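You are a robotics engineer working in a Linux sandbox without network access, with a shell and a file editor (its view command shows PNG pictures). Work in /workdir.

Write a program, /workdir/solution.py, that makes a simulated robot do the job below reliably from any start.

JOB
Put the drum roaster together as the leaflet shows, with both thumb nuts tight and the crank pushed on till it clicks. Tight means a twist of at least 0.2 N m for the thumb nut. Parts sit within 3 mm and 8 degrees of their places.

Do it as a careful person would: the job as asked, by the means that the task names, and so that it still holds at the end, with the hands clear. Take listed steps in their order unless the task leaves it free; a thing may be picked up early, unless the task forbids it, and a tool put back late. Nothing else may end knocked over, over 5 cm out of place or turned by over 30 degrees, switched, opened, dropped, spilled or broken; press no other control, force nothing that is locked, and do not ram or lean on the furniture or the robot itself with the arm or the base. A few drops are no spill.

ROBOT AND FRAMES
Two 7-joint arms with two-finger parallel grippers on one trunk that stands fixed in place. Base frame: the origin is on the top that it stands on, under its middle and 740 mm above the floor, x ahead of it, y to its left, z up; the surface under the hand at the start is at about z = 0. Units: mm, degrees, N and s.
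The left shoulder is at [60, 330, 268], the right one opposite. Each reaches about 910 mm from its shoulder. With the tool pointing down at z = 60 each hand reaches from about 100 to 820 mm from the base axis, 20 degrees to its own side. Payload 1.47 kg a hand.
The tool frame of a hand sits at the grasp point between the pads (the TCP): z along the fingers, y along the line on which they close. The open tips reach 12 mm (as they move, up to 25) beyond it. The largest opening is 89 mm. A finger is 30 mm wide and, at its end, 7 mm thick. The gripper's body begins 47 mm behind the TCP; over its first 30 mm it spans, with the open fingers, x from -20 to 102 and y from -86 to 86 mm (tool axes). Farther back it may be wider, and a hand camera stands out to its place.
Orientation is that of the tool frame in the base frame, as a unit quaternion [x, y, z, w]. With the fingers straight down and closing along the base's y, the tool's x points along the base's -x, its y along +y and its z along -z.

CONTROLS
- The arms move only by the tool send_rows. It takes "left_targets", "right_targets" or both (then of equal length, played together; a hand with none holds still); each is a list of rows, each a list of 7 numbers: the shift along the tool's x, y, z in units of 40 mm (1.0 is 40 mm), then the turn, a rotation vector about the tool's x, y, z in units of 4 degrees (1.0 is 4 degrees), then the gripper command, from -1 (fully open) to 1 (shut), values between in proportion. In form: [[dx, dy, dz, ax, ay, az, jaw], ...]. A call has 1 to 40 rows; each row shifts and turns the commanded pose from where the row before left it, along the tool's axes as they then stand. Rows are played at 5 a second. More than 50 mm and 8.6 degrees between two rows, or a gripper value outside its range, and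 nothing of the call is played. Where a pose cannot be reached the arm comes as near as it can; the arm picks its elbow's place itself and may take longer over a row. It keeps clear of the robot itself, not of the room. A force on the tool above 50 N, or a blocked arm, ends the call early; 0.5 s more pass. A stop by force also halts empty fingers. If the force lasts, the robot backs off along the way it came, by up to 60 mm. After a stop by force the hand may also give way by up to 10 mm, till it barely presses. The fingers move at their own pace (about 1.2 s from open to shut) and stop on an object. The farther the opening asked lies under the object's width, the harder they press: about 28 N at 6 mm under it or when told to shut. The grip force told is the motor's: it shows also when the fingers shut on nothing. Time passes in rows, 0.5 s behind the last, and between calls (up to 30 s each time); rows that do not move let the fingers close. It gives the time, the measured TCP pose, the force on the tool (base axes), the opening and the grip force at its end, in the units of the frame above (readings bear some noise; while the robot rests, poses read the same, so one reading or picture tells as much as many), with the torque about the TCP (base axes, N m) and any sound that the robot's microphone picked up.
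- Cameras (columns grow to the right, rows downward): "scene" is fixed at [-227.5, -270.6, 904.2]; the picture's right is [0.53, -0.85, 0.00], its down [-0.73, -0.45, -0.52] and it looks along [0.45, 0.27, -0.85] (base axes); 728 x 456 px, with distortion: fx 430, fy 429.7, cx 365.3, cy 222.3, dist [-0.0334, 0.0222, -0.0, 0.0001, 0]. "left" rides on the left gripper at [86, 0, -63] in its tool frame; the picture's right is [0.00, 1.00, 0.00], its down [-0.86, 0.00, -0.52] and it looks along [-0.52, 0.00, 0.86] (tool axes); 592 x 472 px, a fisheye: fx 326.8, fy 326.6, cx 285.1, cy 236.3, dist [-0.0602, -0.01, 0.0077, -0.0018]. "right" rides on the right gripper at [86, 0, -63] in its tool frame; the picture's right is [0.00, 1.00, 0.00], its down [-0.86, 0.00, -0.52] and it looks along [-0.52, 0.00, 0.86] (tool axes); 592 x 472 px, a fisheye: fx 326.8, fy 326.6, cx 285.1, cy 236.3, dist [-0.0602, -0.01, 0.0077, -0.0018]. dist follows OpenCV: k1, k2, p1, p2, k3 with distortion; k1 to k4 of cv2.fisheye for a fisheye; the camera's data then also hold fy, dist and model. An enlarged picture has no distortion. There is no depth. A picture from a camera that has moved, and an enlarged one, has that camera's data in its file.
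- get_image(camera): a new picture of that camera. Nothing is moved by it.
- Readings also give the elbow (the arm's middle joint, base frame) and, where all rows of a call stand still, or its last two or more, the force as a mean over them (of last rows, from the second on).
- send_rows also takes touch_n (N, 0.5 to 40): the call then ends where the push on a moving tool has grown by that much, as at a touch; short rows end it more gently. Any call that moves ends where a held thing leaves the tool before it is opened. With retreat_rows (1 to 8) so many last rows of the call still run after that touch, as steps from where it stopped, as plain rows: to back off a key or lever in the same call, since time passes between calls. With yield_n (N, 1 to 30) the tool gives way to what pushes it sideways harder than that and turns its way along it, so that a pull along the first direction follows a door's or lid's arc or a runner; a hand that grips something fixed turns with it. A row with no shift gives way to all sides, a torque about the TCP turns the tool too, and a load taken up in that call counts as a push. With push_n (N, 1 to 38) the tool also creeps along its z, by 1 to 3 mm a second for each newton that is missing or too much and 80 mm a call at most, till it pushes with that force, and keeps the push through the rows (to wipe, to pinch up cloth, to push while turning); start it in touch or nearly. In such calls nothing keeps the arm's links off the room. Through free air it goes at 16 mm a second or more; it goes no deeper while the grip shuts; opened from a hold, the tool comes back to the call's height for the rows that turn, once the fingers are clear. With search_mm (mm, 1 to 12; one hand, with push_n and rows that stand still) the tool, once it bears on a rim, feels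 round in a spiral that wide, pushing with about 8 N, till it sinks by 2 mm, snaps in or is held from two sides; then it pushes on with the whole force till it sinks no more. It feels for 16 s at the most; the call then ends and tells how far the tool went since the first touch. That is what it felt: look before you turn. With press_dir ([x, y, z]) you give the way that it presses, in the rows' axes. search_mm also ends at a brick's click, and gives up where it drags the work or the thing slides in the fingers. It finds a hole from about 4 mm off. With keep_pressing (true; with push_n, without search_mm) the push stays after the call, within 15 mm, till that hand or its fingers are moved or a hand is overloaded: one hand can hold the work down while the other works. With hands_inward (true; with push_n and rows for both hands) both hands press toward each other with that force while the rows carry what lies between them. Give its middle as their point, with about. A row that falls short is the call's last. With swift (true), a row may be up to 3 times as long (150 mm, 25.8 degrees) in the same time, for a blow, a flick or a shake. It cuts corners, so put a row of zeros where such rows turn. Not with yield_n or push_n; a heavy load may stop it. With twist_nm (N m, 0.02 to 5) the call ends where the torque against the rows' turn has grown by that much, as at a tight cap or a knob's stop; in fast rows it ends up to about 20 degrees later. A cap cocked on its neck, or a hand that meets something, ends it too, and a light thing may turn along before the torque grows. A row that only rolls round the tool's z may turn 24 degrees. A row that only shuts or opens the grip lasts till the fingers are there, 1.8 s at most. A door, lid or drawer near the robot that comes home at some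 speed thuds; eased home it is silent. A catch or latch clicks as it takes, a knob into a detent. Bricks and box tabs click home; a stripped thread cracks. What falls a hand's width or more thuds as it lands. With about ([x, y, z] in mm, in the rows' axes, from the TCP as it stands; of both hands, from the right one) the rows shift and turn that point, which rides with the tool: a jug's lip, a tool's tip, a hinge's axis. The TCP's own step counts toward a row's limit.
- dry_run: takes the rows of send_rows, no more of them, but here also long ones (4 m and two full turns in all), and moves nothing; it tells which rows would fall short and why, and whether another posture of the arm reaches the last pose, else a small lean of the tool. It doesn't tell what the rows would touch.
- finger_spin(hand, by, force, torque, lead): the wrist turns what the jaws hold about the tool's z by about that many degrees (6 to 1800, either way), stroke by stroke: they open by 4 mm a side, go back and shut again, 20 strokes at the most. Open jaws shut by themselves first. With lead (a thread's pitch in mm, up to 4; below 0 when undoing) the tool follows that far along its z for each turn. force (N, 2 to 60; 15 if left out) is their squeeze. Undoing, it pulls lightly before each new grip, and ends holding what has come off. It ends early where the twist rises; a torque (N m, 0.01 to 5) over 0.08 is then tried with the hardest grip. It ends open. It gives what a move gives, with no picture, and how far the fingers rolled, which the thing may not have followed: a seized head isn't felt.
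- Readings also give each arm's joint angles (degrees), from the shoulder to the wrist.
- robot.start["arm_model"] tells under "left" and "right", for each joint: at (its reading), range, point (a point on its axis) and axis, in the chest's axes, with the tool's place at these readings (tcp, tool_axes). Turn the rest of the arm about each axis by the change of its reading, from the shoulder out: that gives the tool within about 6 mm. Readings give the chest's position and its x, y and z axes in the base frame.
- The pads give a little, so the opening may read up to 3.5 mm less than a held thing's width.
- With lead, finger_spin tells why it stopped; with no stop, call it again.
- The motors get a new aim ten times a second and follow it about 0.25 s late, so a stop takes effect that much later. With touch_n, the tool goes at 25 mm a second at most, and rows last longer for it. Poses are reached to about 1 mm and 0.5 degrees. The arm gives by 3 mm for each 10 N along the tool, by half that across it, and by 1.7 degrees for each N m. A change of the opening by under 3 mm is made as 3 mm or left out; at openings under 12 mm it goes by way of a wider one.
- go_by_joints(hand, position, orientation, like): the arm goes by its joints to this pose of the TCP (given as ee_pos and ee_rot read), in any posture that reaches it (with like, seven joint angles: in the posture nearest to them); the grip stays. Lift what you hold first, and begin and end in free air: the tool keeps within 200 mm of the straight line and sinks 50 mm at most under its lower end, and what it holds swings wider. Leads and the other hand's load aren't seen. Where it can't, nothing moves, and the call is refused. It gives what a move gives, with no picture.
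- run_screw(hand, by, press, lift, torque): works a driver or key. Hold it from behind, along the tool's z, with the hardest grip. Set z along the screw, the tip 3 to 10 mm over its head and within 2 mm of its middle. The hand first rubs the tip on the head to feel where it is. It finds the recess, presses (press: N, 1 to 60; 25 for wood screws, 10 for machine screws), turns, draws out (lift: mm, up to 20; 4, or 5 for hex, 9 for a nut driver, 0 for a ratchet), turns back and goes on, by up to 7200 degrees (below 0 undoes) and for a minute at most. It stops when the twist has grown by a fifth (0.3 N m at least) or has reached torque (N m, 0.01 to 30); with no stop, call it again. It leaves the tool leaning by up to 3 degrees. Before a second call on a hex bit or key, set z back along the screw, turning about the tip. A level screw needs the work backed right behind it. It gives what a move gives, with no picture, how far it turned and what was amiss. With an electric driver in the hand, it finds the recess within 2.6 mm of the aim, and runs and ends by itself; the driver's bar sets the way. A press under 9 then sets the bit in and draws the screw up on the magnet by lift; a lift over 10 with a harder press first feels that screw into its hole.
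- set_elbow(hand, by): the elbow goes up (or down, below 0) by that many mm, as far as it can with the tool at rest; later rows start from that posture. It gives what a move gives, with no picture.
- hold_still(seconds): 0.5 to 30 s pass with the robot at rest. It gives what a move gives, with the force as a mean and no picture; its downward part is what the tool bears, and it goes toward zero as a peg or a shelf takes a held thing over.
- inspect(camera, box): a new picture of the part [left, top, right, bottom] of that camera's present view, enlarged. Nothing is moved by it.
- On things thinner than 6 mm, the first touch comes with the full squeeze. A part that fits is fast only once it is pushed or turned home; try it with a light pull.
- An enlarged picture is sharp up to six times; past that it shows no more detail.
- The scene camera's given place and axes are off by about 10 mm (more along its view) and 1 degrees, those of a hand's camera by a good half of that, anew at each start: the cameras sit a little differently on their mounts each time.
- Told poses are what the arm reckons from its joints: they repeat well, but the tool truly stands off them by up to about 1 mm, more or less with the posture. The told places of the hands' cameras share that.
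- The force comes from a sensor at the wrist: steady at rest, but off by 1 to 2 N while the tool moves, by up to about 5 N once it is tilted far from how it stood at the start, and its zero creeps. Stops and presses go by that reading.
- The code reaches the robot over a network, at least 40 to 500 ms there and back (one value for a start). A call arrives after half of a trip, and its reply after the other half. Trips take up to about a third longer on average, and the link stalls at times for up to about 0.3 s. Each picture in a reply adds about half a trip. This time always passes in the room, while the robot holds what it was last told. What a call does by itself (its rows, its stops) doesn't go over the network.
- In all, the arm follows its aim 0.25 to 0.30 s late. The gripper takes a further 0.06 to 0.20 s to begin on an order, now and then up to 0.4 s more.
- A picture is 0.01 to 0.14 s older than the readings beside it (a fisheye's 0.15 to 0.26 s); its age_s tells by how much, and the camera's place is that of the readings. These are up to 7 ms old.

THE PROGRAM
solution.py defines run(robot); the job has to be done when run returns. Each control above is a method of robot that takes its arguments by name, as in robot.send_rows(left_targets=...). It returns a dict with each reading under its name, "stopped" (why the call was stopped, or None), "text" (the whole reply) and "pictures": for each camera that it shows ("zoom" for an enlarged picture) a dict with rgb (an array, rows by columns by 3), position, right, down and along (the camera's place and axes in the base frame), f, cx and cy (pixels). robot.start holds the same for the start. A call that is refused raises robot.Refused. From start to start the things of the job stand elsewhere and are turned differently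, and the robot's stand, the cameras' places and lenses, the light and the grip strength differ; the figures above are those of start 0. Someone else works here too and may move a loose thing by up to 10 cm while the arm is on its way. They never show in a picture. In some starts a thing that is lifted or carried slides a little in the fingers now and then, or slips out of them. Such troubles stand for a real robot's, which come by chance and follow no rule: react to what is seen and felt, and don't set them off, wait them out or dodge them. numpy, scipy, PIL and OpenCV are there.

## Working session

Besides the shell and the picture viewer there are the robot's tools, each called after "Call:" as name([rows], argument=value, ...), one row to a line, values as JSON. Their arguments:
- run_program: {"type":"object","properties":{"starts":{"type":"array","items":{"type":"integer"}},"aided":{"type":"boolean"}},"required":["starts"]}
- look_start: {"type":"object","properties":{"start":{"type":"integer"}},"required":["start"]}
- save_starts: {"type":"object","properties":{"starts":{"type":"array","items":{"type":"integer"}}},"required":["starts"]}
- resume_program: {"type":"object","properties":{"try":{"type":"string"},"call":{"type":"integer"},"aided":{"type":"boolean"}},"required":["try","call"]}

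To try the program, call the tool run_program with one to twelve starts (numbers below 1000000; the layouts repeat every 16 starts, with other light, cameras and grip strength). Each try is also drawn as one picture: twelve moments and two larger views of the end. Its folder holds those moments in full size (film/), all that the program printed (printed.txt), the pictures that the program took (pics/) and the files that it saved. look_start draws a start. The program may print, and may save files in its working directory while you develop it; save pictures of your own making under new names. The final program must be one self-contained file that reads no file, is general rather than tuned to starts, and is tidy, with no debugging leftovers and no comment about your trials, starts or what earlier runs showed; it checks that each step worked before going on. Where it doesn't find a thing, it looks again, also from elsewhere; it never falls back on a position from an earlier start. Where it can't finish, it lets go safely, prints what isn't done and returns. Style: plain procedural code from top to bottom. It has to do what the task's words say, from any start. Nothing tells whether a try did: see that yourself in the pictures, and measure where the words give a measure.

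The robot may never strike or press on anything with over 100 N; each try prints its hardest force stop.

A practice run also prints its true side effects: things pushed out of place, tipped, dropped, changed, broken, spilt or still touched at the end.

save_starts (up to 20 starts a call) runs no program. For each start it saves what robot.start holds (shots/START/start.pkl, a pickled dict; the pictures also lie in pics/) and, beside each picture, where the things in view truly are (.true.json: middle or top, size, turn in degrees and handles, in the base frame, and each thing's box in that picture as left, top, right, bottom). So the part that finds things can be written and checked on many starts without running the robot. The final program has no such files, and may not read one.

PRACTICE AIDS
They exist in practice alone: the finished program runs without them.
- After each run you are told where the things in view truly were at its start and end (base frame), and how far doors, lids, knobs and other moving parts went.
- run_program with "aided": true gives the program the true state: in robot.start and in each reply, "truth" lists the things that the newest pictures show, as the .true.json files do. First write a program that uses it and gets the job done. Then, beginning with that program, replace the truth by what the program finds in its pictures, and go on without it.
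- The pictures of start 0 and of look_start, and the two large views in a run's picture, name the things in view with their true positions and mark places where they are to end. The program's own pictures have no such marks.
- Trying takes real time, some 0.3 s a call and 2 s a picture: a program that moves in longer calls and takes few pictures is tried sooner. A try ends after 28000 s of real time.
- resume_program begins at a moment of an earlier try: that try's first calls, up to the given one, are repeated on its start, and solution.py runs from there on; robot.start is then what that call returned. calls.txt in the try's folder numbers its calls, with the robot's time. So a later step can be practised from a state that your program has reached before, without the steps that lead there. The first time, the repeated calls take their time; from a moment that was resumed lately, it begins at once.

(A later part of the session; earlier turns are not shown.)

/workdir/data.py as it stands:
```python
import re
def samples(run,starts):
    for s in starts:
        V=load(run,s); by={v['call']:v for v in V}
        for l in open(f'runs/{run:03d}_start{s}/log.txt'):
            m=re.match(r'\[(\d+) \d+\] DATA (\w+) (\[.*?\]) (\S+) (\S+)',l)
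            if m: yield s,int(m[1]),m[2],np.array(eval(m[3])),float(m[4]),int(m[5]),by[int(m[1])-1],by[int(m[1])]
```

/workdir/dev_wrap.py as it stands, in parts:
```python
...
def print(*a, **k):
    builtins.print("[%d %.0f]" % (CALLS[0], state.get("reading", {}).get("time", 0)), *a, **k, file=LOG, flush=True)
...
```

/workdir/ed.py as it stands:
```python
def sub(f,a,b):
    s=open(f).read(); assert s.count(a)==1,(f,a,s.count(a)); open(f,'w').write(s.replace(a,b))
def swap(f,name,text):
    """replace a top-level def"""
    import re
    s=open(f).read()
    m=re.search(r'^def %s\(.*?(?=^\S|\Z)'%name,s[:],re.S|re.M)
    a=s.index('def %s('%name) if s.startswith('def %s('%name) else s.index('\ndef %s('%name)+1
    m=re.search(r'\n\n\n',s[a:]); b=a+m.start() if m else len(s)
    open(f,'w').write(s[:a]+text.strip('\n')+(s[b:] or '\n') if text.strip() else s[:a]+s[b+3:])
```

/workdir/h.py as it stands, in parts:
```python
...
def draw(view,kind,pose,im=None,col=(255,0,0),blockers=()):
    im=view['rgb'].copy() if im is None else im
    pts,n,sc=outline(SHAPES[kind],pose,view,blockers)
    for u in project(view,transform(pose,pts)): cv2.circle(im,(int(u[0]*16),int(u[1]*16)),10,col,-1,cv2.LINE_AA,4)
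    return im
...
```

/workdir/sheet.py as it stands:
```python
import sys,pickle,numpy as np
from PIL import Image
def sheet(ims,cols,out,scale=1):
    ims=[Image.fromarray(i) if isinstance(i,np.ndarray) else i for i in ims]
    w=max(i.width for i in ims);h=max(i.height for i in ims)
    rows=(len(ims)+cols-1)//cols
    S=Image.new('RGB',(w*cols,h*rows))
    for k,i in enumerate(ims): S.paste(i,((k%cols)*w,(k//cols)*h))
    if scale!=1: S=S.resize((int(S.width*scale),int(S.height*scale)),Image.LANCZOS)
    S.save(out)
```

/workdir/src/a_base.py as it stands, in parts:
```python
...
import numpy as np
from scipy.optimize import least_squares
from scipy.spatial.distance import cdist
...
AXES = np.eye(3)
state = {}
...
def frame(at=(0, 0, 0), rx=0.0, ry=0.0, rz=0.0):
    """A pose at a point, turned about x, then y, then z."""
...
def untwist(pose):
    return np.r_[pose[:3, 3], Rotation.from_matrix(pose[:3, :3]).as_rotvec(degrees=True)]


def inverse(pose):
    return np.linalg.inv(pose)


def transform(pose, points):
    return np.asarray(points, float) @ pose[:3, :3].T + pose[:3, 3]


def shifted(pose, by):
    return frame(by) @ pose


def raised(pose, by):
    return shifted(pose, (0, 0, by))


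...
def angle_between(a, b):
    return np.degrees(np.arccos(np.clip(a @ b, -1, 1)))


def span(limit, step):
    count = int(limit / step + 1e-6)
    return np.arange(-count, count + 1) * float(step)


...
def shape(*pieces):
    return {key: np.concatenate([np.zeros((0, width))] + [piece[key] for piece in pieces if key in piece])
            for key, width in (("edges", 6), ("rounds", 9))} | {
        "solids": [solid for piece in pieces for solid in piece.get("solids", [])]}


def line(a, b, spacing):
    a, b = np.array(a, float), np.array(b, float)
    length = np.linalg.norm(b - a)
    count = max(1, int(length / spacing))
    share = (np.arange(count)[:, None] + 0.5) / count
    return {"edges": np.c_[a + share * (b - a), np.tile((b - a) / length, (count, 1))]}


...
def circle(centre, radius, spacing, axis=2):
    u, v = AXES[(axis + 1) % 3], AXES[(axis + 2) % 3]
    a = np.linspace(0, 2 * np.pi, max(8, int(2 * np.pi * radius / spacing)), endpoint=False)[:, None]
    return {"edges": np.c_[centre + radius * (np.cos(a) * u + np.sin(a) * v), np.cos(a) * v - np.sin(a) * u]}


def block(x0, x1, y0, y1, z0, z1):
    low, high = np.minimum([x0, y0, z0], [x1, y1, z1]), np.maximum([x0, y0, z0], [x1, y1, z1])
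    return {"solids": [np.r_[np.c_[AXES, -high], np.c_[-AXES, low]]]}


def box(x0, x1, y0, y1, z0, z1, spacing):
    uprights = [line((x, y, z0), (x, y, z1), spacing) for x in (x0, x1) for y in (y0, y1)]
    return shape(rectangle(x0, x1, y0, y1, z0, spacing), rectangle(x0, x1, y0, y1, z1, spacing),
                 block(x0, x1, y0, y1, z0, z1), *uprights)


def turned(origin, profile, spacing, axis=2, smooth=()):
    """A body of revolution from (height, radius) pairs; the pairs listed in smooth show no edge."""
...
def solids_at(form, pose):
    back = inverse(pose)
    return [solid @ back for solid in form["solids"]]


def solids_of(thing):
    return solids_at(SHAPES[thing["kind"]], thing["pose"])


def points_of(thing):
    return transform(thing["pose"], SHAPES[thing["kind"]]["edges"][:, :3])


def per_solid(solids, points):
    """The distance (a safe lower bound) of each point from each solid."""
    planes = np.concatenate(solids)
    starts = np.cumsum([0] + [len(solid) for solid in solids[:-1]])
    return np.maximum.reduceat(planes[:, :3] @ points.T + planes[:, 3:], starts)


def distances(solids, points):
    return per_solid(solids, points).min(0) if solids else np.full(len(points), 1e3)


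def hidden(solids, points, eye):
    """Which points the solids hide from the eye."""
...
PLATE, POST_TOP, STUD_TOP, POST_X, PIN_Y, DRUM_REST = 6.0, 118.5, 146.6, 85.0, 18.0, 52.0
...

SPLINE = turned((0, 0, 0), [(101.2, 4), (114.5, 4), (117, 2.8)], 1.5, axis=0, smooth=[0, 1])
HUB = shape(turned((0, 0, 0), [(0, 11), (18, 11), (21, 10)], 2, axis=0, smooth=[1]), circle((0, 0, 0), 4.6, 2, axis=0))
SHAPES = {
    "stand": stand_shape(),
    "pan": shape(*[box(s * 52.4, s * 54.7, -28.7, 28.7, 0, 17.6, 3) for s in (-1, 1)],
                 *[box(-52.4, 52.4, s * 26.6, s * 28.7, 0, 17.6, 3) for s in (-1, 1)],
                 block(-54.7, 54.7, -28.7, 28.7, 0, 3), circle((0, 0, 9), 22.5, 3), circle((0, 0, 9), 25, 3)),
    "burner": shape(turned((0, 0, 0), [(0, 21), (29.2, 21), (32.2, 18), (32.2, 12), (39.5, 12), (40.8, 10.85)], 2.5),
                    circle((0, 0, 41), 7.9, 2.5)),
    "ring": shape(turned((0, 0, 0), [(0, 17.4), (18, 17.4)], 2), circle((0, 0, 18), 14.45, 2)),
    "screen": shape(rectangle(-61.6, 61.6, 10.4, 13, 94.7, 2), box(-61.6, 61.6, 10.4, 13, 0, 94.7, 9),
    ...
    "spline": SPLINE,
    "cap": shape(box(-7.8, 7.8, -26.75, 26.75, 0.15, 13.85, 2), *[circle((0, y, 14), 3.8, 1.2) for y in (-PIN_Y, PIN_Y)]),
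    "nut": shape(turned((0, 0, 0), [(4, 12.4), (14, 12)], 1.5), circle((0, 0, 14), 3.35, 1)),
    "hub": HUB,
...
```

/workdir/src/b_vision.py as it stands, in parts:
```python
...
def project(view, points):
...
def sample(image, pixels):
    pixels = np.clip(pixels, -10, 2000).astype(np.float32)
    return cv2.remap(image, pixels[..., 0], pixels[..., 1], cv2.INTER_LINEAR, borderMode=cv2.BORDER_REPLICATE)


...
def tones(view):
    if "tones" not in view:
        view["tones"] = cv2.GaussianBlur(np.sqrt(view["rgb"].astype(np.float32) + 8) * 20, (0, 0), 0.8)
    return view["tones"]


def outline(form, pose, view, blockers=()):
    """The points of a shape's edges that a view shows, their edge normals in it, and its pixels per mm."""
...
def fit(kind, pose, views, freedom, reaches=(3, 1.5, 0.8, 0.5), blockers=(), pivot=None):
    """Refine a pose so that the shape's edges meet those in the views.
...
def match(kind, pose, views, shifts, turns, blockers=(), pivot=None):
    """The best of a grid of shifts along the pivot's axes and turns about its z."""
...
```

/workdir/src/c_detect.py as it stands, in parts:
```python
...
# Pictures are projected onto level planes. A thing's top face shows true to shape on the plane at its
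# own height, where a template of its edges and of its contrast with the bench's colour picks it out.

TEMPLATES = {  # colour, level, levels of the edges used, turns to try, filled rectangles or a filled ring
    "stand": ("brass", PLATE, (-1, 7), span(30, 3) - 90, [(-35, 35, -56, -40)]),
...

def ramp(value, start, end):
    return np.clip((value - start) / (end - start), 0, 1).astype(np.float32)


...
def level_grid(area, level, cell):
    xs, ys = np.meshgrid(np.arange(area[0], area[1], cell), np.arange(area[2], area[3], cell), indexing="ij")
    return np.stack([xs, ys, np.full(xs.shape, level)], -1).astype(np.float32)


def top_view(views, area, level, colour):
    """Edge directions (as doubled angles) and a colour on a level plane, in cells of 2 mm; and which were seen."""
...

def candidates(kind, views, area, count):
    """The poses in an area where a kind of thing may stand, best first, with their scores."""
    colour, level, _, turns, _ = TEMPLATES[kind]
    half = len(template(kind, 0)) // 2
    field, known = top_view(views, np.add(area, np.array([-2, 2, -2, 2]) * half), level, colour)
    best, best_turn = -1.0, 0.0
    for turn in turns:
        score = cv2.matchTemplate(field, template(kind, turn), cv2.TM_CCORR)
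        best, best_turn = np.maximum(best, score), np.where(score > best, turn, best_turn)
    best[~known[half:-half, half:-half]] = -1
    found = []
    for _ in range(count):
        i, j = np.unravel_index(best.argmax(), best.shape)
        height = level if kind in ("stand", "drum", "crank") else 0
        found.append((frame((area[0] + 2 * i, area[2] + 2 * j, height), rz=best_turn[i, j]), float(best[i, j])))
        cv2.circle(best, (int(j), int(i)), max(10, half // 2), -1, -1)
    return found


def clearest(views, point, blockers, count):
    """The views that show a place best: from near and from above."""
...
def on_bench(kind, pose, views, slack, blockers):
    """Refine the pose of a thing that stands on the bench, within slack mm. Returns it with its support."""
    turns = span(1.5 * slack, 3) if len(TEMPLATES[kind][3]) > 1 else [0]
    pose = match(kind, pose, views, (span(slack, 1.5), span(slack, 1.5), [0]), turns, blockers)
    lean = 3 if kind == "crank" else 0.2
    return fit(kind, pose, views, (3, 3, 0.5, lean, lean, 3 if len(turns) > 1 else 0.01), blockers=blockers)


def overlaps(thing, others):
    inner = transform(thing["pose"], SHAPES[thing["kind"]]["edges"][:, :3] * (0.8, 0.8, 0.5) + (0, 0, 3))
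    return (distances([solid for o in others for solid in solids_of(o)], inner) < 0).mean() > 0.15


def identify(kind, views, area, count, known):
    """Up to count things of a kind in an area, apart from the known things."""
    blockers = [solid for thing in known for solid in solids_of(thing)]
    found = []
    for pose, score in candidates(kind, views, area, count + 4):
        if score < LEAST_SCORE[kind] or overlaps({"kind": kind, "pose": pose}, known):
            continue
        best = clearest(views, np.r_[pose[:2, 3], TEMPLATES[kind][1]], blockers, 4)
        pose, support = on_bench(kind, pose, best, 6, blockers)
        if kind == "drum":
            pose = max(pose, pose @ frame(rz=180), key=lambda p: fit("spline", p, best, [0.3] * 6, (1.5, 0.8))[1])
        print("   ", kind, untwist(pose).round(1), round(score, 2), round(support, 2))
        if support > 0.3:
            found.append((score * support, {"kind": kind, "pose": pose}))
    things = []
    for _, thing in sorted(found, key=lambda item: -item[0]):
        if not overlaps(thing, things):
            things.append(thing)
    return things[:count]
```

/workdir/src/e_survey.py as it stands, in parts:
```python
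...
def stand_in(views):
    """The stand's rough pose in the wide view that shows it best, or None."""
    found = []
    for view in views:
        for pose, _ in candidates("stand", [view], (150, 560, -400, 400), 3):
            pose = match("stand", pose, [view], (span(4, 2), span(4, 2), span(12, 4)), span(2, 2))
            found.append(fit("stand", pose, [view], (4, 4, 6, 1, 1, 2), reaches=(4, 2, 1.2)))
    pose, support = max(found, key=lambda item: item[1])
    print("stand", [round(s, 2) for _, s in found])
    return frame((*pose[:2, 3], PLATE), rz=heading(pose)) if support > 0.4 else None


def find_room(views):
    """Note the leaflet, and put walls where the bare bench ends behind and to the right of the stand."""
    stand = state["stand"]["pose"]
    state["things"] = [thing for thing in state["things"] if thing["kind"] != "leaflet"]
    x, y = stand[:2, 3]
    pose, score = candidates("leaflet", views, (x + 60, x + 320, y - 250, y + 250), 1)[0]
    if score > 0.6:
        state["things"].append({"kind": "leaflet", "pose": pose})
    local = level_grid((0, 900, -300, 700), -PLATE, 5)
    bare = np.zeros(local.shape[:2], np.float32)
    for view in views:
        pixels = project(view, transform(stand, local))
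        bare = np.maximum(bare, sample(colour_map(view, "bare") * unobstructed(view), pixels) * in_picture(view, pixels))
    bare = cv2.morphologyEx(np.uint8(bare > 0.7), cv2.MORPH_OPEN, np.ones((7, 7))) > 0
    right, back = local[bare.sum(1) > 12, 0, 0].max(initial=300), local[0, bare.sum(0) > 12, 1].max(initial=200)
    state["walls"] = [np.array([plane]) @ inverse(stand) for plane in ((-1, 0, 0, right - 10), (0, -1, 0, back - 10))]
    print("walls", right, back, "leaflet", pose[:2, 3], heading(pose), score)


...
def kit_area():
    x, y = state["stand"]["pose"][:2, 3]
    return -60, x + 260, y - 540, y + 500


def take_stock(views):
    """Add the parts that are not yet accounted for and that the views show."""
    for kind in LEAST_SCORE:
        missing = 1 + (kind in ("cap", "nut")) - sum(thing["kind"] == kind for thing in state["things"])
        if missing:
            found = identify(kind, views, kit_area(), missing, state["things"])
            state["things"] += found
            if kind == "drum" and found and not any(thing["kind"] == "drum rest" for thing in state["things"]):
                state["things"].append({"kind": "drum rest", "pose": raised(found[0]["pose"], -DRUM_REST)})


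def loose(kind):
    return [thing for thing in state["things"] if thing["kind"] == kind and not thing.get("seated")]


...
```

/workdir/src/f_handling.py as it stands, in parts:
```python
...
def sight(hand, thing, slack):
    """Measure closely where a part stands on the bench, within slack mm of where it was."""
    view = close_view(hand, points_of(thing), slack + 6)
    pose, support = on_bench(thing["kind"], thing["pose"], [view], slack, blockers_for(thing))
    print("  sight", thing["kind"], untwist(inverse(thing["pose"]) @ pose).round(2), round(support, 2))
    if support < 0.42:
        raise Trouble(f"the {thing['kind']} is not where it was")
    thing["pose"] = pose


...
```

```bash
cd /workdir && grep 'RES\|Error' runs/021_start3/log.txt | cut -c1-200
```

```text
[1 118] RES [ -5. -19.   0. 131. -97.   2. 100.] 1 False 0 dev 133.0 sink 0.0 [ 22.  11.   4.  27.  98.  82. 125.]
[2 120] RES [ -5. -19.   0. 131. -97.   2. 100.] 2 False 1 dev 133.0 sink 0.0 [ 22.  11.   4.  27.  98.  82. 125.]
[7 128] RES [ -5. -19.   0. 131. -97.   2. 100.] 4 True 4 dev 133.0 sink 0.0 [ 22.  11.   4.  27.  98.  82. 125.]
[12 138] RES [ -18.  -13.    0.  136.  110.   60. -148.] 1 True 1 dev 111.0 sink 18.0 [ 35.   5.   4.  32. 110.  24. 123.]
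[14 145] RES [ 23. -13.   0. 124. -39.  86. 146.] 1 True 1 dev 15.0 sink 0.0 [  6.   5.   4.  20.  40.   2. 171.]
[16 153] RES [  64.    0.    0.   98.   17.  101. -160.] 1 True 1 dev 44.0 sink 0.0 [ 47.   8.   4.   6.  16.  17. 135.]
```

```bash
cd /workdir && python - <<'E'
exec(open('h.py').read()); exec(open('data.py').read())
def scan(views,pose,zs,rs,sol):
    out=[]
    for z in zs:
        for r in rs:
            f=shape(circle((0,0,z),r,0.6),{"solids":sol}); tot=0;n=0
            for v in views:
                p,nm,sc=outline(f,pose,v)
                if len(p)<3: continue
                u=project(v,transform(pose,p))[:,None]
                T=tones(v); g=np.linalg.norm(sample(T,u+nm[:,None])-sample(T,u-nm[:,None]),axis=2)
                tot+=np.minimum(g,12).sum(); n+=len(g)
            out.append((round(tot/max(n,1),1),round(z,1),round(r,2)))
    return sorted(out,reverse=True)[:6]
S=[x for x in samples(20,(2,)) if x[2]=='ring']; vs=[x[7] for x in S]
p,s=on_bench('ring',frame(S[0][3]*(1,1,0)),vs,4,[]); print(s)
print(scan(vs[2:],p,np.arange(0,12,.5),np.arange(12,14.8,.15),[]))
print(scan(vs[2:],p,[0],np.arange(12,14.8,.15),[]))
S=[x for x in samples(20,(9,)) if x[2]=='nut' and x[5]==180]; vs=[x[7] for x in S]
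SHAPES['t']=shape(turned((0,0,0),[(0,12),(10,12)],1),circle((0,0,14),3.3,1))
p=match('t',frame(S[0][3]*(1,1,0)),vs,(span(4,1),span(4,1),[0]),[0]); p,s=fit('t',p,vs,(2,2,.1,.1,.1,.1)); print(s,p[:3,3])
print(scan(vs,p,np.arange(6,13,.5),np.arange(11,13,.15),[]))
print(scan(vs,p,np.arange(12,16,.5),np.arange(5,8,.15),[]))
print(scan(vs,p,np.arange(12,16,.5),np.arange(2.5,5,.15),[]))
S=[x for x in samples(20,(3,)) if x[2]=='burner']; vs=[x[7] for x in S]
p=match('burner',frame(S[0][3],rx=90)@frame((0,0,-20.5)),vs,(span(6,1.5),span(6,1.5),[0]),np.arange(0,360,4),pivot=frame(S[0][3])); p,s=fit('burner',p,vs,(2,2,2,2,2,2)); print(s,p[:3,3])
print(scan(vs,p,np.arange(-.5,3,.5),np.arange(19,21.6,.25),[]))
sheet([draw(v,'burner',p) for v in vs[2:]],3,'v/a.png',0.7)
E
```

```text
0.551570102588363
[(np.float32(7.7), np.float64(7.5), np.float64(12.6)), (np.float32(7.6), np.float64(10.5), np.float64(12.0)), (np.float32(7.6), np.float64(9.0), np.float64(12.15)), (np.float32(7.5), np.float64(10.5), np.float64(12.15)), (np.float32(7.5), np.float64(10.0), np.float64(12.0)), (np.float32(7.5), np.float64(8.0), np.float64(12.45))]
[(np.float32(6.6), 0, np.float64(12.45)), (np.float32(6.5), 0, np.float64(12.6)), (np.float32(6.4), 0, np.float64(12.3)), (np.float32(6.3), 0, np.float64(12.75)), (np.float32(5.7), 0, np.float64(12.9)), (np.float32(5.5), 0, np.float64(13.5))]
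0.5581944684764524 [ 444.82 -272.21    0.04]
[(np.float32(11.0), np.float64(10.0), np.float64(12.05)), (np.float32(11.0), np.float64(9.5), np.float64(12.05)), (np.float32(10.8), np.float64(10.5), np.float64(12.05)), (np.float32(10.8), np.float64(10.0), np.float64(12.2)), (np.float32(10.7), np.float64(10.5), np.float64(12.2)), (np.float32(10.7), np.float64(9.5), np.float64(12.2))]
[(np.float32(6.3), np.float64(14.0), np.float64(7.25)), (np.float32(6.1), np.float64(12.0), np.float64(7.4)), (np.float32(6.0), np.float64(14.5), np.float64(7.25)), (np.float32(6.0), np.float64(14.0), np.float64(7.1)), (np.float32(6.0), np.float64(13.0), np.float64(7.25)), (np.float32(6.0), np.float64(12.5), np.float64(7.4))]
[(np.float32(11.1), np.float64(14.5), np.float64(4.15)), (np.float32(11.1), np.float64(14.0), np.float64(4.15)), (np.float32(11.0), np.float64(13.0), np.float64(3.4)), (np.float32(10.9), np.float64(15.0), np.float64(4.15)), (np.float32(10.9), np.float64(14.0), np.float64(4.0)), (np.float32(10.8), np.float64(12.5), np.float64(3.4))]
0.4761375225248989 [379.96 211.53  21.26]
[(np.float32(7.2), np.float64(0.5), np.float64(21.0)), (np.float32(7.1), np.float64(0.5), np.float64(20.75)), (np.float32(7.1), np.float64(-0.5), np.float64(19.75)), (np.float32(6.9), np.float64(-0.5), np.float64(20.0)), (np.float32(6.7), np.float64(0.5), np.float64(21.25)), (np.float32(6.7), np.float64(-0.5), np.float64(20.25))]
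```

```bash
cd /workdir && grep -l 'left the tool' runs/*/log.txt; cp -r src src_v1 && python - <<'E'
from ed import *
f='src/a_base.py'
sub(f,'from scipy.optimize','from scipy.ndimage import distance_transform_edt, map_coordinates\nfrom scipy.optimize')
sub(f,'''def per_solid(solids, points):''','''def middle_of(thing):
    points = points_of(thing)
    return (points.min(0) + points.max(0)) / 2


def per_solid(solids, points):''')
sub(f,'''circle((0, 0, 18), 14.45, 2)),''','''circle((0, 0, 18), 14.45, 2), circle((0, 0, 0), 12.55, 2)),''')
sub(f,'''    "cap": shape(box(-7.8, 7.8, -26.75, 26.75, 0.15, 13.85, 2), *[circle((0, y, 14), 3.8, 1.2) for y in (-PIN_Y, PIN_Y)]),
    "nut": shape(turned((0, 0, 0), [(4, 12.4), (14, 12)], 1.5), circle((0, 0, 14), 3.35, 1)),''','''    "cap": cap_shape(),
    "nut": shape(turned((0, 0, 0), [(0, 7.25), (4, 7.25), (4, 12.25), (14, 12)], 1.5, smooth=[1]),
                 circle((0, 0, 14), 3.35, 1), circle((0, 0, 0), 4.1, 1)),''')
sub(f,'''SPLINE = ''','''def cap_shape():
    half = [(26.75, 13.85), (26.75, 0.15), (5.6, 0.15), (5.6, 5.5)]
    corners = half + [(-y, z) for y, z in half[::-1]]
    pieces = [line((-7.8, *corner), (7.8, *corner), 2) for corner in corners]
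    pieces += [line((x, *corners[i - 1]), (x, *corners[i]), 2) for x in (-7.8, 7.8) for i in range(8)]
    pieces += [circle((0, y, z), 3.8, 1.2) for y in (-PIN_Y, PIN_Y) for z in (0, 14)]
    return shape(*pieces, block(-7.8, 7.8, -26.75, 26.75, 5.5, 13.85),
                 *[block(-7.8, 7.8, side * 5.6, side * 26.75, 0.15, 13.85) for side in (-1, 1)])


SPLINE = ''')

f='src/c_detect.py'
s=open(f).read()
a=s.index('TEMPLATES = {'); b=s.index('def ramp')
s=s[:a]+'''COLOURS = {"stand": "brass", "leaflet": "any", "drum": "any", "screen": "steel", "pan": "steel", "burner": "brass",
           "crank": "red", "cap": "brass", "nut": "steel", "ring": "black"}
PATCHES = {"stand": block(-35, 35, -56, -40, 0, 1), "leaflet": block(-210, 210, 0, 16, 0, 1)}


def has_heading(thing):
    return thing["kind"] not in ("burner", "ring", "nut") or abs(thing["pose"][2, 2]) < 0.7


def grounded(kind, pose):
    """The pose raised or lowered till the shape touches the bench."""
    heights = points_of({"kind": kind, "pose": pose})[:, 2]
    return raised(pose, -heights.min()) if len(heights) else pose


def rest(kind, level, least, step, tilt=0, spin=0, hole=0, lift=0):
    """A way to lie: the level that shows it, the least score of its template, and the turns to try."""
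    lying = {"kind": kind, "pose": raised(grounded(kind, frame(ry=-tilt) @ frame(rz=spin)), lift)}
    period = 180 if kind in ("pan", "cap", "drum") and tilt != 90 else 360
    turns = np.arange(0, period, step) if has_heading(lying) else [0]
    return lying | {"level": level, "least": least, "turns": turns, "tilt": tilt, "spin": spin, "hole": hole}


STAND = rest("stand", PLATE, 0, 3, lift=PLATE) | {"turns": span(30, 3) - 90}
LEAFLET = rest("leaflet", 0, 0.6, 1) | {"turns": span(35, 1) - 90}
RESTS = {  # first the way in which each part is laid out, then those in which it may land when it falls
    "drum": [rest("drum", DRUM_REST, 0.45, 5, lift=DRUM_REST - 45), rest("drum", 45, 0.45, 5)],
    "screen": [rest("screen", 95, 0.95, 3), rest("screen", 3, 0.6, 3, 90, 90), rest("screen", 25, 0.6, 3, 90, -90)],
    "pan": [rest("pan", 18, 1.0, 4), rest("pan", 18, 1.0, 4, 180), rest("pan", 109, 0.6, 4, 90),
            rest("pan", 57, 0.6, 4, 90, 90)],
    "burner": [rest("burner", 30, 0.65, 6, hole=11), rest("burner", 21, 0.3, 6, 90), rest("burner", 41, 0.65, 6, 180)],
    "crank": [rest("crank", 11, 0.33, 6), rest("crank", 11, 0.33, 6, 180), rest("crank", 7, 0.33, 6, 90)],
    "cap": [rest("cap", 14, 0.85, 6), rest("cap", 14, 0.7, 6, 180), rest("cap", 16, 0.7, 6, 90),
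            rest("cap", 54, 0.7, 6, 90, 90)],
    "nut": [rest("nut", 14, 0.95, 10, hole=3), rest("nut", 10, 0.8, 10, 180, hole=3), rest("nut", 14, 0.2, 10, 90)],
    "ring": [rest("ring", 18, 0.65, 10, hole=13.5), rest("ring", 18, 0.65, 10, 180, hole=12), rest("ring", 17, 0.25, 10, 90)],
}


'''+s[b:]
open(f,'w').write(s)
swap(f,'template','''
def templates(lying):
    """For each turn of a resting thing, weights for the edge directions and the colour on its level."""
    kind, pose = lying["kind"], lying["pose"]
    points, tangents = points_of(lying), SHAPES[kind]["edges"][:, 3:] @ pose[:3, :3].T
    half = int(np.linalg.norm(points[:, :2], axis=1).max(initial=212 * (kind == "leaflet")) / 2) + 7
    used = (abs(points[:, 2] - lying["level"] - 2.2) < 4.55) & (abs(tangents[:, 2]) < 0.1)
    fine, coarse = (level_grid((-2 * half, 2 * half + 1) * 2, -1, cell) for cell in (1, 2))
    solids = solids_at(PATCHES.get(kind, SHAPES[kind]), pose)
    covered = np.array([hidden(solids, row, 1e6 * AXES[2]) for row in fine])
    covered &= np.linalg.norm(fine[..., :2], axis=2) >= lying["hole"]
    depth = np.where(covered, distance_transform_edt(covered) - 0.5, 0.5 - distance_transform_edt(~covered))
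    for turn in lying["turns"]:
        spin = frame(rz=turn)
        local = transform(inverse(spin), coarse)
        inside = sample(depth, local[..., 1::-1] + 2 * half)
        core, halo = np.clip(inside + 0.5, 0, 1), (inside < -2) & (inside > -10)
        if kind == "leaflet":
            halo &= local[..., 1] < 12
        pattern = np.zeros((*inside.shape, 3), np.float32)
        pattern[..., 2] = core / core.sum() - halo / halo.sum()
        cells = np.rint(transform(spin, points[used])[:, :2] / 2).astype(int) + half
        tx, ty = transform(spin, tangents[used])[:, :2].T
        np.add.at(pattern, tuple(cells.T), np.c_[ty * ty - tx * tx, -2 * tx * ty, 0 * tx] / max(len(cells), 1))
        yield pattern
''')
swap(f,'candidates','''
def candidates(lying, views, area, count):
    """The poses in an area where a thing may rest in the given way, best first, with their scores."""
    patterns = list(templates(lying))
    half = len(patterns[0]) // 2
    field, known = top_view(views, np.add(area, np.array([-2, 2, -2, 2]) * half), lying["level"], COLOURS[lying["kind"]])
    best, best_turn = -1.0, 0.0
    for turn, pattern in zip(lying["turns"], patterns):
        score = cv2.matchTemplate(field, pattern, cv2.TM_CCORR)
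        best, best_turn = np.maximum(best, score), np.where(score > best, turn, best_turn)
    best[~known[half:-half, half:-half]] = -1
    found = []
    for _ in range(count):
        i, j = np.unravel_index(best.argmax(), best.shape)
        found.append((frame((area[0] + 2 * i, area[2] + 2 * j, 0), rz=best_turn[i, j]) @ lying["pose"], float(best[i, j])))
        cv2.circle(best, (int(j), int(i)), max(10, half // 2), -1, -1)
    return found
''')
swap(f,'on_bench','''
def on_bench(thing, views, slack, blockers):
    """Refine the pose of a resting thing, within slack mm. Returns it with its support."""
    kind, pose, turning = thing["kind"], thing["pose"], has_heading(thing)
    shifts = span(slack, 1.5), span(slack, 1.5), [0]
    pose = match(kind, pose, views, shifts, span(1.5 * slack * turning, 3), blockers, frame(middle_of(thing)))
    lean = 3 if kind == "crank" else 0.2
    return fit(kind, pose, views, (3, 3, 0.5, lean, lean, 3 if turning else 0.01), blockers=blockers,
               pivot=frame(middle_of(thing)))
''')
swap(f,'overlaps','''
def overlaps(thing, others):
    middle = middle_of(thing)
    inner = np.maximum(middle + (points_of(thing) - middle) * (0.8, 0.8, 0.5), (-np.inf, -np.inf, PLATE + 1))
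    return (distances([solid for o in others for solid in solids_of(o)], inner) < 0).mean() > 0.15


def floor_at(point, solids):
    """The height of the bench at a point, or of something low that lies there."""
    levels = np.arange(0.5, 14)
    inside = distances(solids, np.array([(*point[:2], level) for level in levels])) < 0
    return 0.0 if inside[-1] else levels[inside].max(initial=-0.5) + 0.5
''')
swap(f,'identify','''
def identify(rests, views, area, least_support):
    """The things in an area that rest in one of the given ways, likeliest first, apart from the known ones."""
    blockers = [solid for thing in state["things"] for solid in solids_of(thing)]
    found, things = [], []
    for lying in rests:
        for pose, score in candidates(lying, views, area, 6):
            thing = {"kind": lying["kind"], "pose": pose}
            thing["pose"] = raised(pose, floor_at(middle_of(thing), blockers) * (thing["kind"] != "drum"))
            if score < lying["least"] or overlaps(thing, state["things"]):
                continue
            best = clearest(views, np.r_[middle_of(thing)[:2], lying["level"]], blockers, 4)
            pose, support = on_bench(thing, best, 6, blockers)
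            print("   ", thing["kind"], lying["tilt"], untwist(pose).round(1), round(score, 2), round(support, 2))
            if support > least_support:
                found.append((support * (1 + score), thing | {"pose": right_way_round(thing["kind"], pose, best)}))
    for _, thing in sorted(found, key=lambda item: -item[0]):
        if not overlaps(thing, things):
            things.append(thing)
    return things


def right_way_round(kind, pose, views):
    """The drum's two ends differ only in the spline."""
    if kind != "drum":
        return pose
    return max(pose, pose @ frame(rz=180), key=lambda p: fit("spline", p, views, [0.3] * 6, (1.5, 0.8))[1])


def recognise(kind, point, views):
    """How a part lies near a point, from close views. Returns its pose with its support."""
    blockers = [solid for thing in state["things"] for solid in solids_of(thing) if distances([solid], point[None]) < 200]
    found = []
    for lying in RESTS[kind]:
        place = (point - middle_of(lying)) * (1, 1, 0) + (0, 0, floor_at(point, blockers) * (kind != "drum"))
        thing = {"kind": kind, "pose": shifted(lying["pose"], place)}
        shifts = span(18, 3), span(18, 3), [0]
        thing["pose"] = match(kind, thing["pose"], views, shifts, lying["turns"], blockers, frame(middle_of(thing)))
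        thing["pose"], support = on_bench(thing, views, 4, blockers)
        found.append((thing["pose"], support))
        pose, support = fit(kind, thing["pose"], views, (3, 3, 4, 8, 8, 4), (5, 3, 3, 1.5, 0.8, 0.5), blockers,
                            frame(middle_of(thing)))
        if grounded(kind, pose)[2, 3] < pose[2, 3] + 1.5:
            found.append((pose, support - 0.1))
        print("  recognise", kind, lying["tilt"], lying["spin"], round(found[-1 - (found[-1][0] is pose)][1], 2), round(support, 2))
    pose, support = max(found, key=lambda item: item[1])
    return right_way_round(kind, pose, views), support
''')
f='src/e_survey.py'
sub(f,'candidates("stand",','candidates(STAND,')
sub(f,'candidates("leaflet",','candidates(LEAFLET,')
sub(f,'score > 0.6:','score > LEAFLET["least"]:')
swap(f,'take_stock','''
def take_stock(views):
    """Note the parts as they are laid out."""
    for kind, rests in RESTS.items():
        state["things"] += identify(rests[:1], views, kit_area(), 0.3)[:1 + (kind in ("cap", "nut"))]
        state["things"] += [{"kind": "drum rest", "pose": raised(drum["pose"], -DRUM_REST)}
                            for drum in loose("drum") if kind == "drum"]
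''')
sub('src/f_handling.py','on_bench(thing["kind"], thing["pose"], [view]','on_bench(thing, [view]')
E
cat > t9.py <<'E'
exec(open('h.py').read()); exec(open('data.py').read())
_p=print; buf=[]
def print(*a): buf.append(a)
for s in map(int,sys.argv[2:]):
    G=[]
    for x in samples(int(sys.argv[1]),(s,)):
        if G and G[-1][0][2]==x[2] and np.linalg.norm(G[-1][0][3]-x[3])<3: G[-1].append(x)
        else: G.append([x])
    state['things']=[t for t in state['things'] if t['kind'] in('stand','leaflet')]
    for g in G:
        _,c,k,p,yaw,tilt=g[0][:6]
        if len(g)<4 or p[2]>60: continue
        t0=time.time(); buf.clear()
        T=identify(RESTS[k],[x[6] for x in g[:2]],(p[0]-200,p[0]+200,p[1]-200,p[1]+200),0.22)
        d=[round(np.linalg.norm((middle_of(t)-p)[:2])) for t in T]
        near=[(a[2],a[4],a[5]) for a in buf if np.linalg.norm(a[3][:2]-p[:2])<(60 if k in('screen','crank') else 25)]
        t1=time.time(); buf.clear()
        pose,sup=recognise(k,p+np.r_[np.random.uniform(-8,8,2),0],[g[-3][7],g[-1][7]])
        _p(s,c,k,tilt,'| d',d[:4],near[:3],'| got',round(angle_between(pose[:3,2],AXES[2])),round(sup,2),[a[2:] for a in buf],round(t1-t0),round(time.time()-t1),flush=True)
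E
(python t9.py 20 2 3 > /tmp/a.txt 2>&1 & python t9.py 20 5 9 20 > /tmp/b.txt 2>&1; wait); cat /tmp/a.txt /tmp/b.txt | sed 's/0\././g; s/, /,/g'
```

```text
runs/018_start6/log.txt
2 90 screen 90 | d [0,0,7,7] [(90,1.65,.75),(90,1.64,.72),(90,1.7,.57)] | got 90 .68 [(0,0,.12,.14),(90,90,.68,.68),(90,-90,.56,.53)] 5 4
2 159 crank 88 | d [7,212] [(0,.44,.2),(0,.39,.45),(180,.57,.6)] | got 178 .72 [(0,0,.15,.22),(180,0,.72,.73),(90,0,.14,.16)] 3 2
2 222 cap 0 | d [1,156,151,131] [(0,1.59,.62),(180,1.41,.55),(90,1.38,.51)] | got 0 .65 [(0,0,.65,.53),(180,0,.51,.42),(90,0,.29,.49),(90,90,.15,.18)] 3 3
2 259 nut 0 | d [1,46,99,216] [(0,1.88,.58),(180,1.65,.43),(90,1.66,.34)] | got 0 .64 [(0,0,.64,.64),(180,0,.32,.34),(90,0,.31,.32)] 1 1
2 296 nut 0 | d [0,231,241,255] [(0,1.85,.56),(180,1.64,.44),(90,1.68,.33)] | got 0 .76 [(0,0,.76,.76),(180,0,.32,.41),(90,0,.24,.26)] 1 1
2 335 ring 0 | d [2,136,183] [(0,1.03,.47),(180,1.07,.39),(90,.56,.3)] | got 0 .63 [(0,0,.63,.65),(180,0,.38,.36),(90,0,.17,.18)] 1 1
3 84 screen 90 | d [1,1,2,162] [(90,1.54,.7),(90,1.54,.74),(90,1.56,.55)] | got 90 .72 [(0,0,.22,.24),(90,90,.72,.72),(90,-90,.6,.62)] 4 4
3 126 pan 0 | d [1,1] [(0,1.68,.45),(180,1.68,.45),(90,.66,.18)] | got 180 .81 [(0,0,.63,.65),(180,0,.81,.54),(90,0,.21,.3),(90,90,.35,.31)] 4 4
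3 159 burner 90 | d [1,188] [(0,1.04,.24),(90,.83,.52),(90,.78,.29)] | got 90 .53 [(0,0,.11,.15),(90,0,.53,.57),(180,0,.18,.2)] 2 1
3 196 crank 88 | d [6] [(0,.44,.19),(0,.38,.38),(180,.55,.66)] | got 178 .71 [(0,0,.2,.2),(180,0,.71,.72),(90,0,.15,.15)] 3 2
3 233 cap 90 | d [240,2,237,78] [(0,1.25,.33),(180,1.16,.33),(90,1.53,.67)] | got 90 .65 [(0,0,.19,.38),(180,0,.21,.31),(90,0,.65,.68),(90,90,.17,.24)] 3 3
3 374 ring 0 | d [127] [] | got 91 .21 [(0,0,.05,.06),(180,0,.05,.07),(90,0,.14,.31)] 1 1
5 83 screen 90 | d [1,2,2,0] [(90,1.52,.58),(90,1.51,.59),(90,1.68,.71)] | got 90 .65 [(0,0,.08,.08),(90,90,.65,.68),(90,-90,.23,.58)] 5 4
5 195 crank 87 | d [164,152,178,173] [] | got 178 .25 [(0,0,.13,.13),(180,0,.25,.25),(90,0,.13,.21)] 2 2
5 228 cap 0 | d [153,167,180,258] [] | got 90 .01 [(0,0,.01,.01),(180,0,.01,.01),(90,0,.01,.01),(90,90,.01,.01)] 3 3
5 303 nut 0 | d [161,202,147,139] [] | got 90 .12 [(0,0,.07,.09),(180,0,.06,.06),(90,0,.12,.23)] 1 1
9 89 screen 90 | d [1,1,2,3] [(90,1.59,.75),(90,1.56,.69),(90,1.49,.52)] | got 90 .63 [(0,0,.13,.15),(90,90,.63,.63),(90,-90,.18,.23)] 4 4
9 149 burner 0 | d [1,208] [(0,1.67,.41),(90,.78,.2),(90,.77,.24)] | got 0 .8 [(0,0,.8,.8),(90,0,.14,.16),(180,0,.19,.24)] 1 1
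9 189 crank 88 | d [8] [(0,.46,.19),(0,.36,.27),(180,.58,.65)] | got 178 .63 [(0,0,.2,.22),(180,0,.63,.64),(90,0,.2,.21)] 3 3
9 235 cap 90 | d [1,111] [(0,1.37,.37),(180,1.3,.38),(90,1.68,.64)] | got 90 .62 [(0,0,.23,.3),(180,0,.16,.29),(90,0,.62,.65),(90,90,.15,.33)] 2 2
9 273 cap 0 | d [2,148,162,128] [(0,1.41,.51),(180,1.26,.45),(90,1.24,.52)] | got 0 .66 [(0,0,.66,.63),(180,0,.51,.43),(90,0,.31,.5),(90,90,.2,.2)] 3 3
9 311 nut 180 | d [1,173,91,172] [(0,1.84,.59),(180,1.69,.47),(90,1.64,.29)] | got 180 .53 [(0,0,.39,.57),(180,0,.53,.54),(90,0,.19,.21)] 1 1
9 383 ring 0 | d [230] [] | got 90 .12 [(0,0,.09,.1),(180,0,.09,.1),(90,0,.12,.18)] 1 1
20 83 screen 90 | d [0,0,1,3] [(90,1.64,.7),(90,1.59,.67),(90,1.58,.63)] | got 90 .68 [(0,0,.11,.12),(90,90,.68,.68),(90,-90,.51,.49)] 5 4
20 124 pan 0 | d [2,1] [(0,1.63,.43),(180,1.63,.46),(90,.66,.25)] | got 180 .55 [(0,0,.49,.5),(180,0,.55,.57),(90,0,.23,.26),(90,90,.23,.38)] 3 5
20 166 burner 90 | d [1,235] [(0,1.09,.23),(90,.88,.53),(90,.83,.43)] | got 90 .51 [(0,0,.13,.15),(90,0,.51,.53),(180,0,.16,.2)] 2 1
20 216 cap 11 | d [80,0,96,3] [(0,1.32,.56),(180,1.15,.5),(90,1.15,.47)] | got 0 .56 [(0,0,.56,.64),(180,0,.48,.56),(90,0,.34,.4),(90,90,.4,.43)] 4 3
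20 314 nut 0 | d [230,248,234,210] [] | got 90 .01 [(0,0,.01,.01),(180,0,.01,.01),(90,0,.01,.01)] 1 1
```

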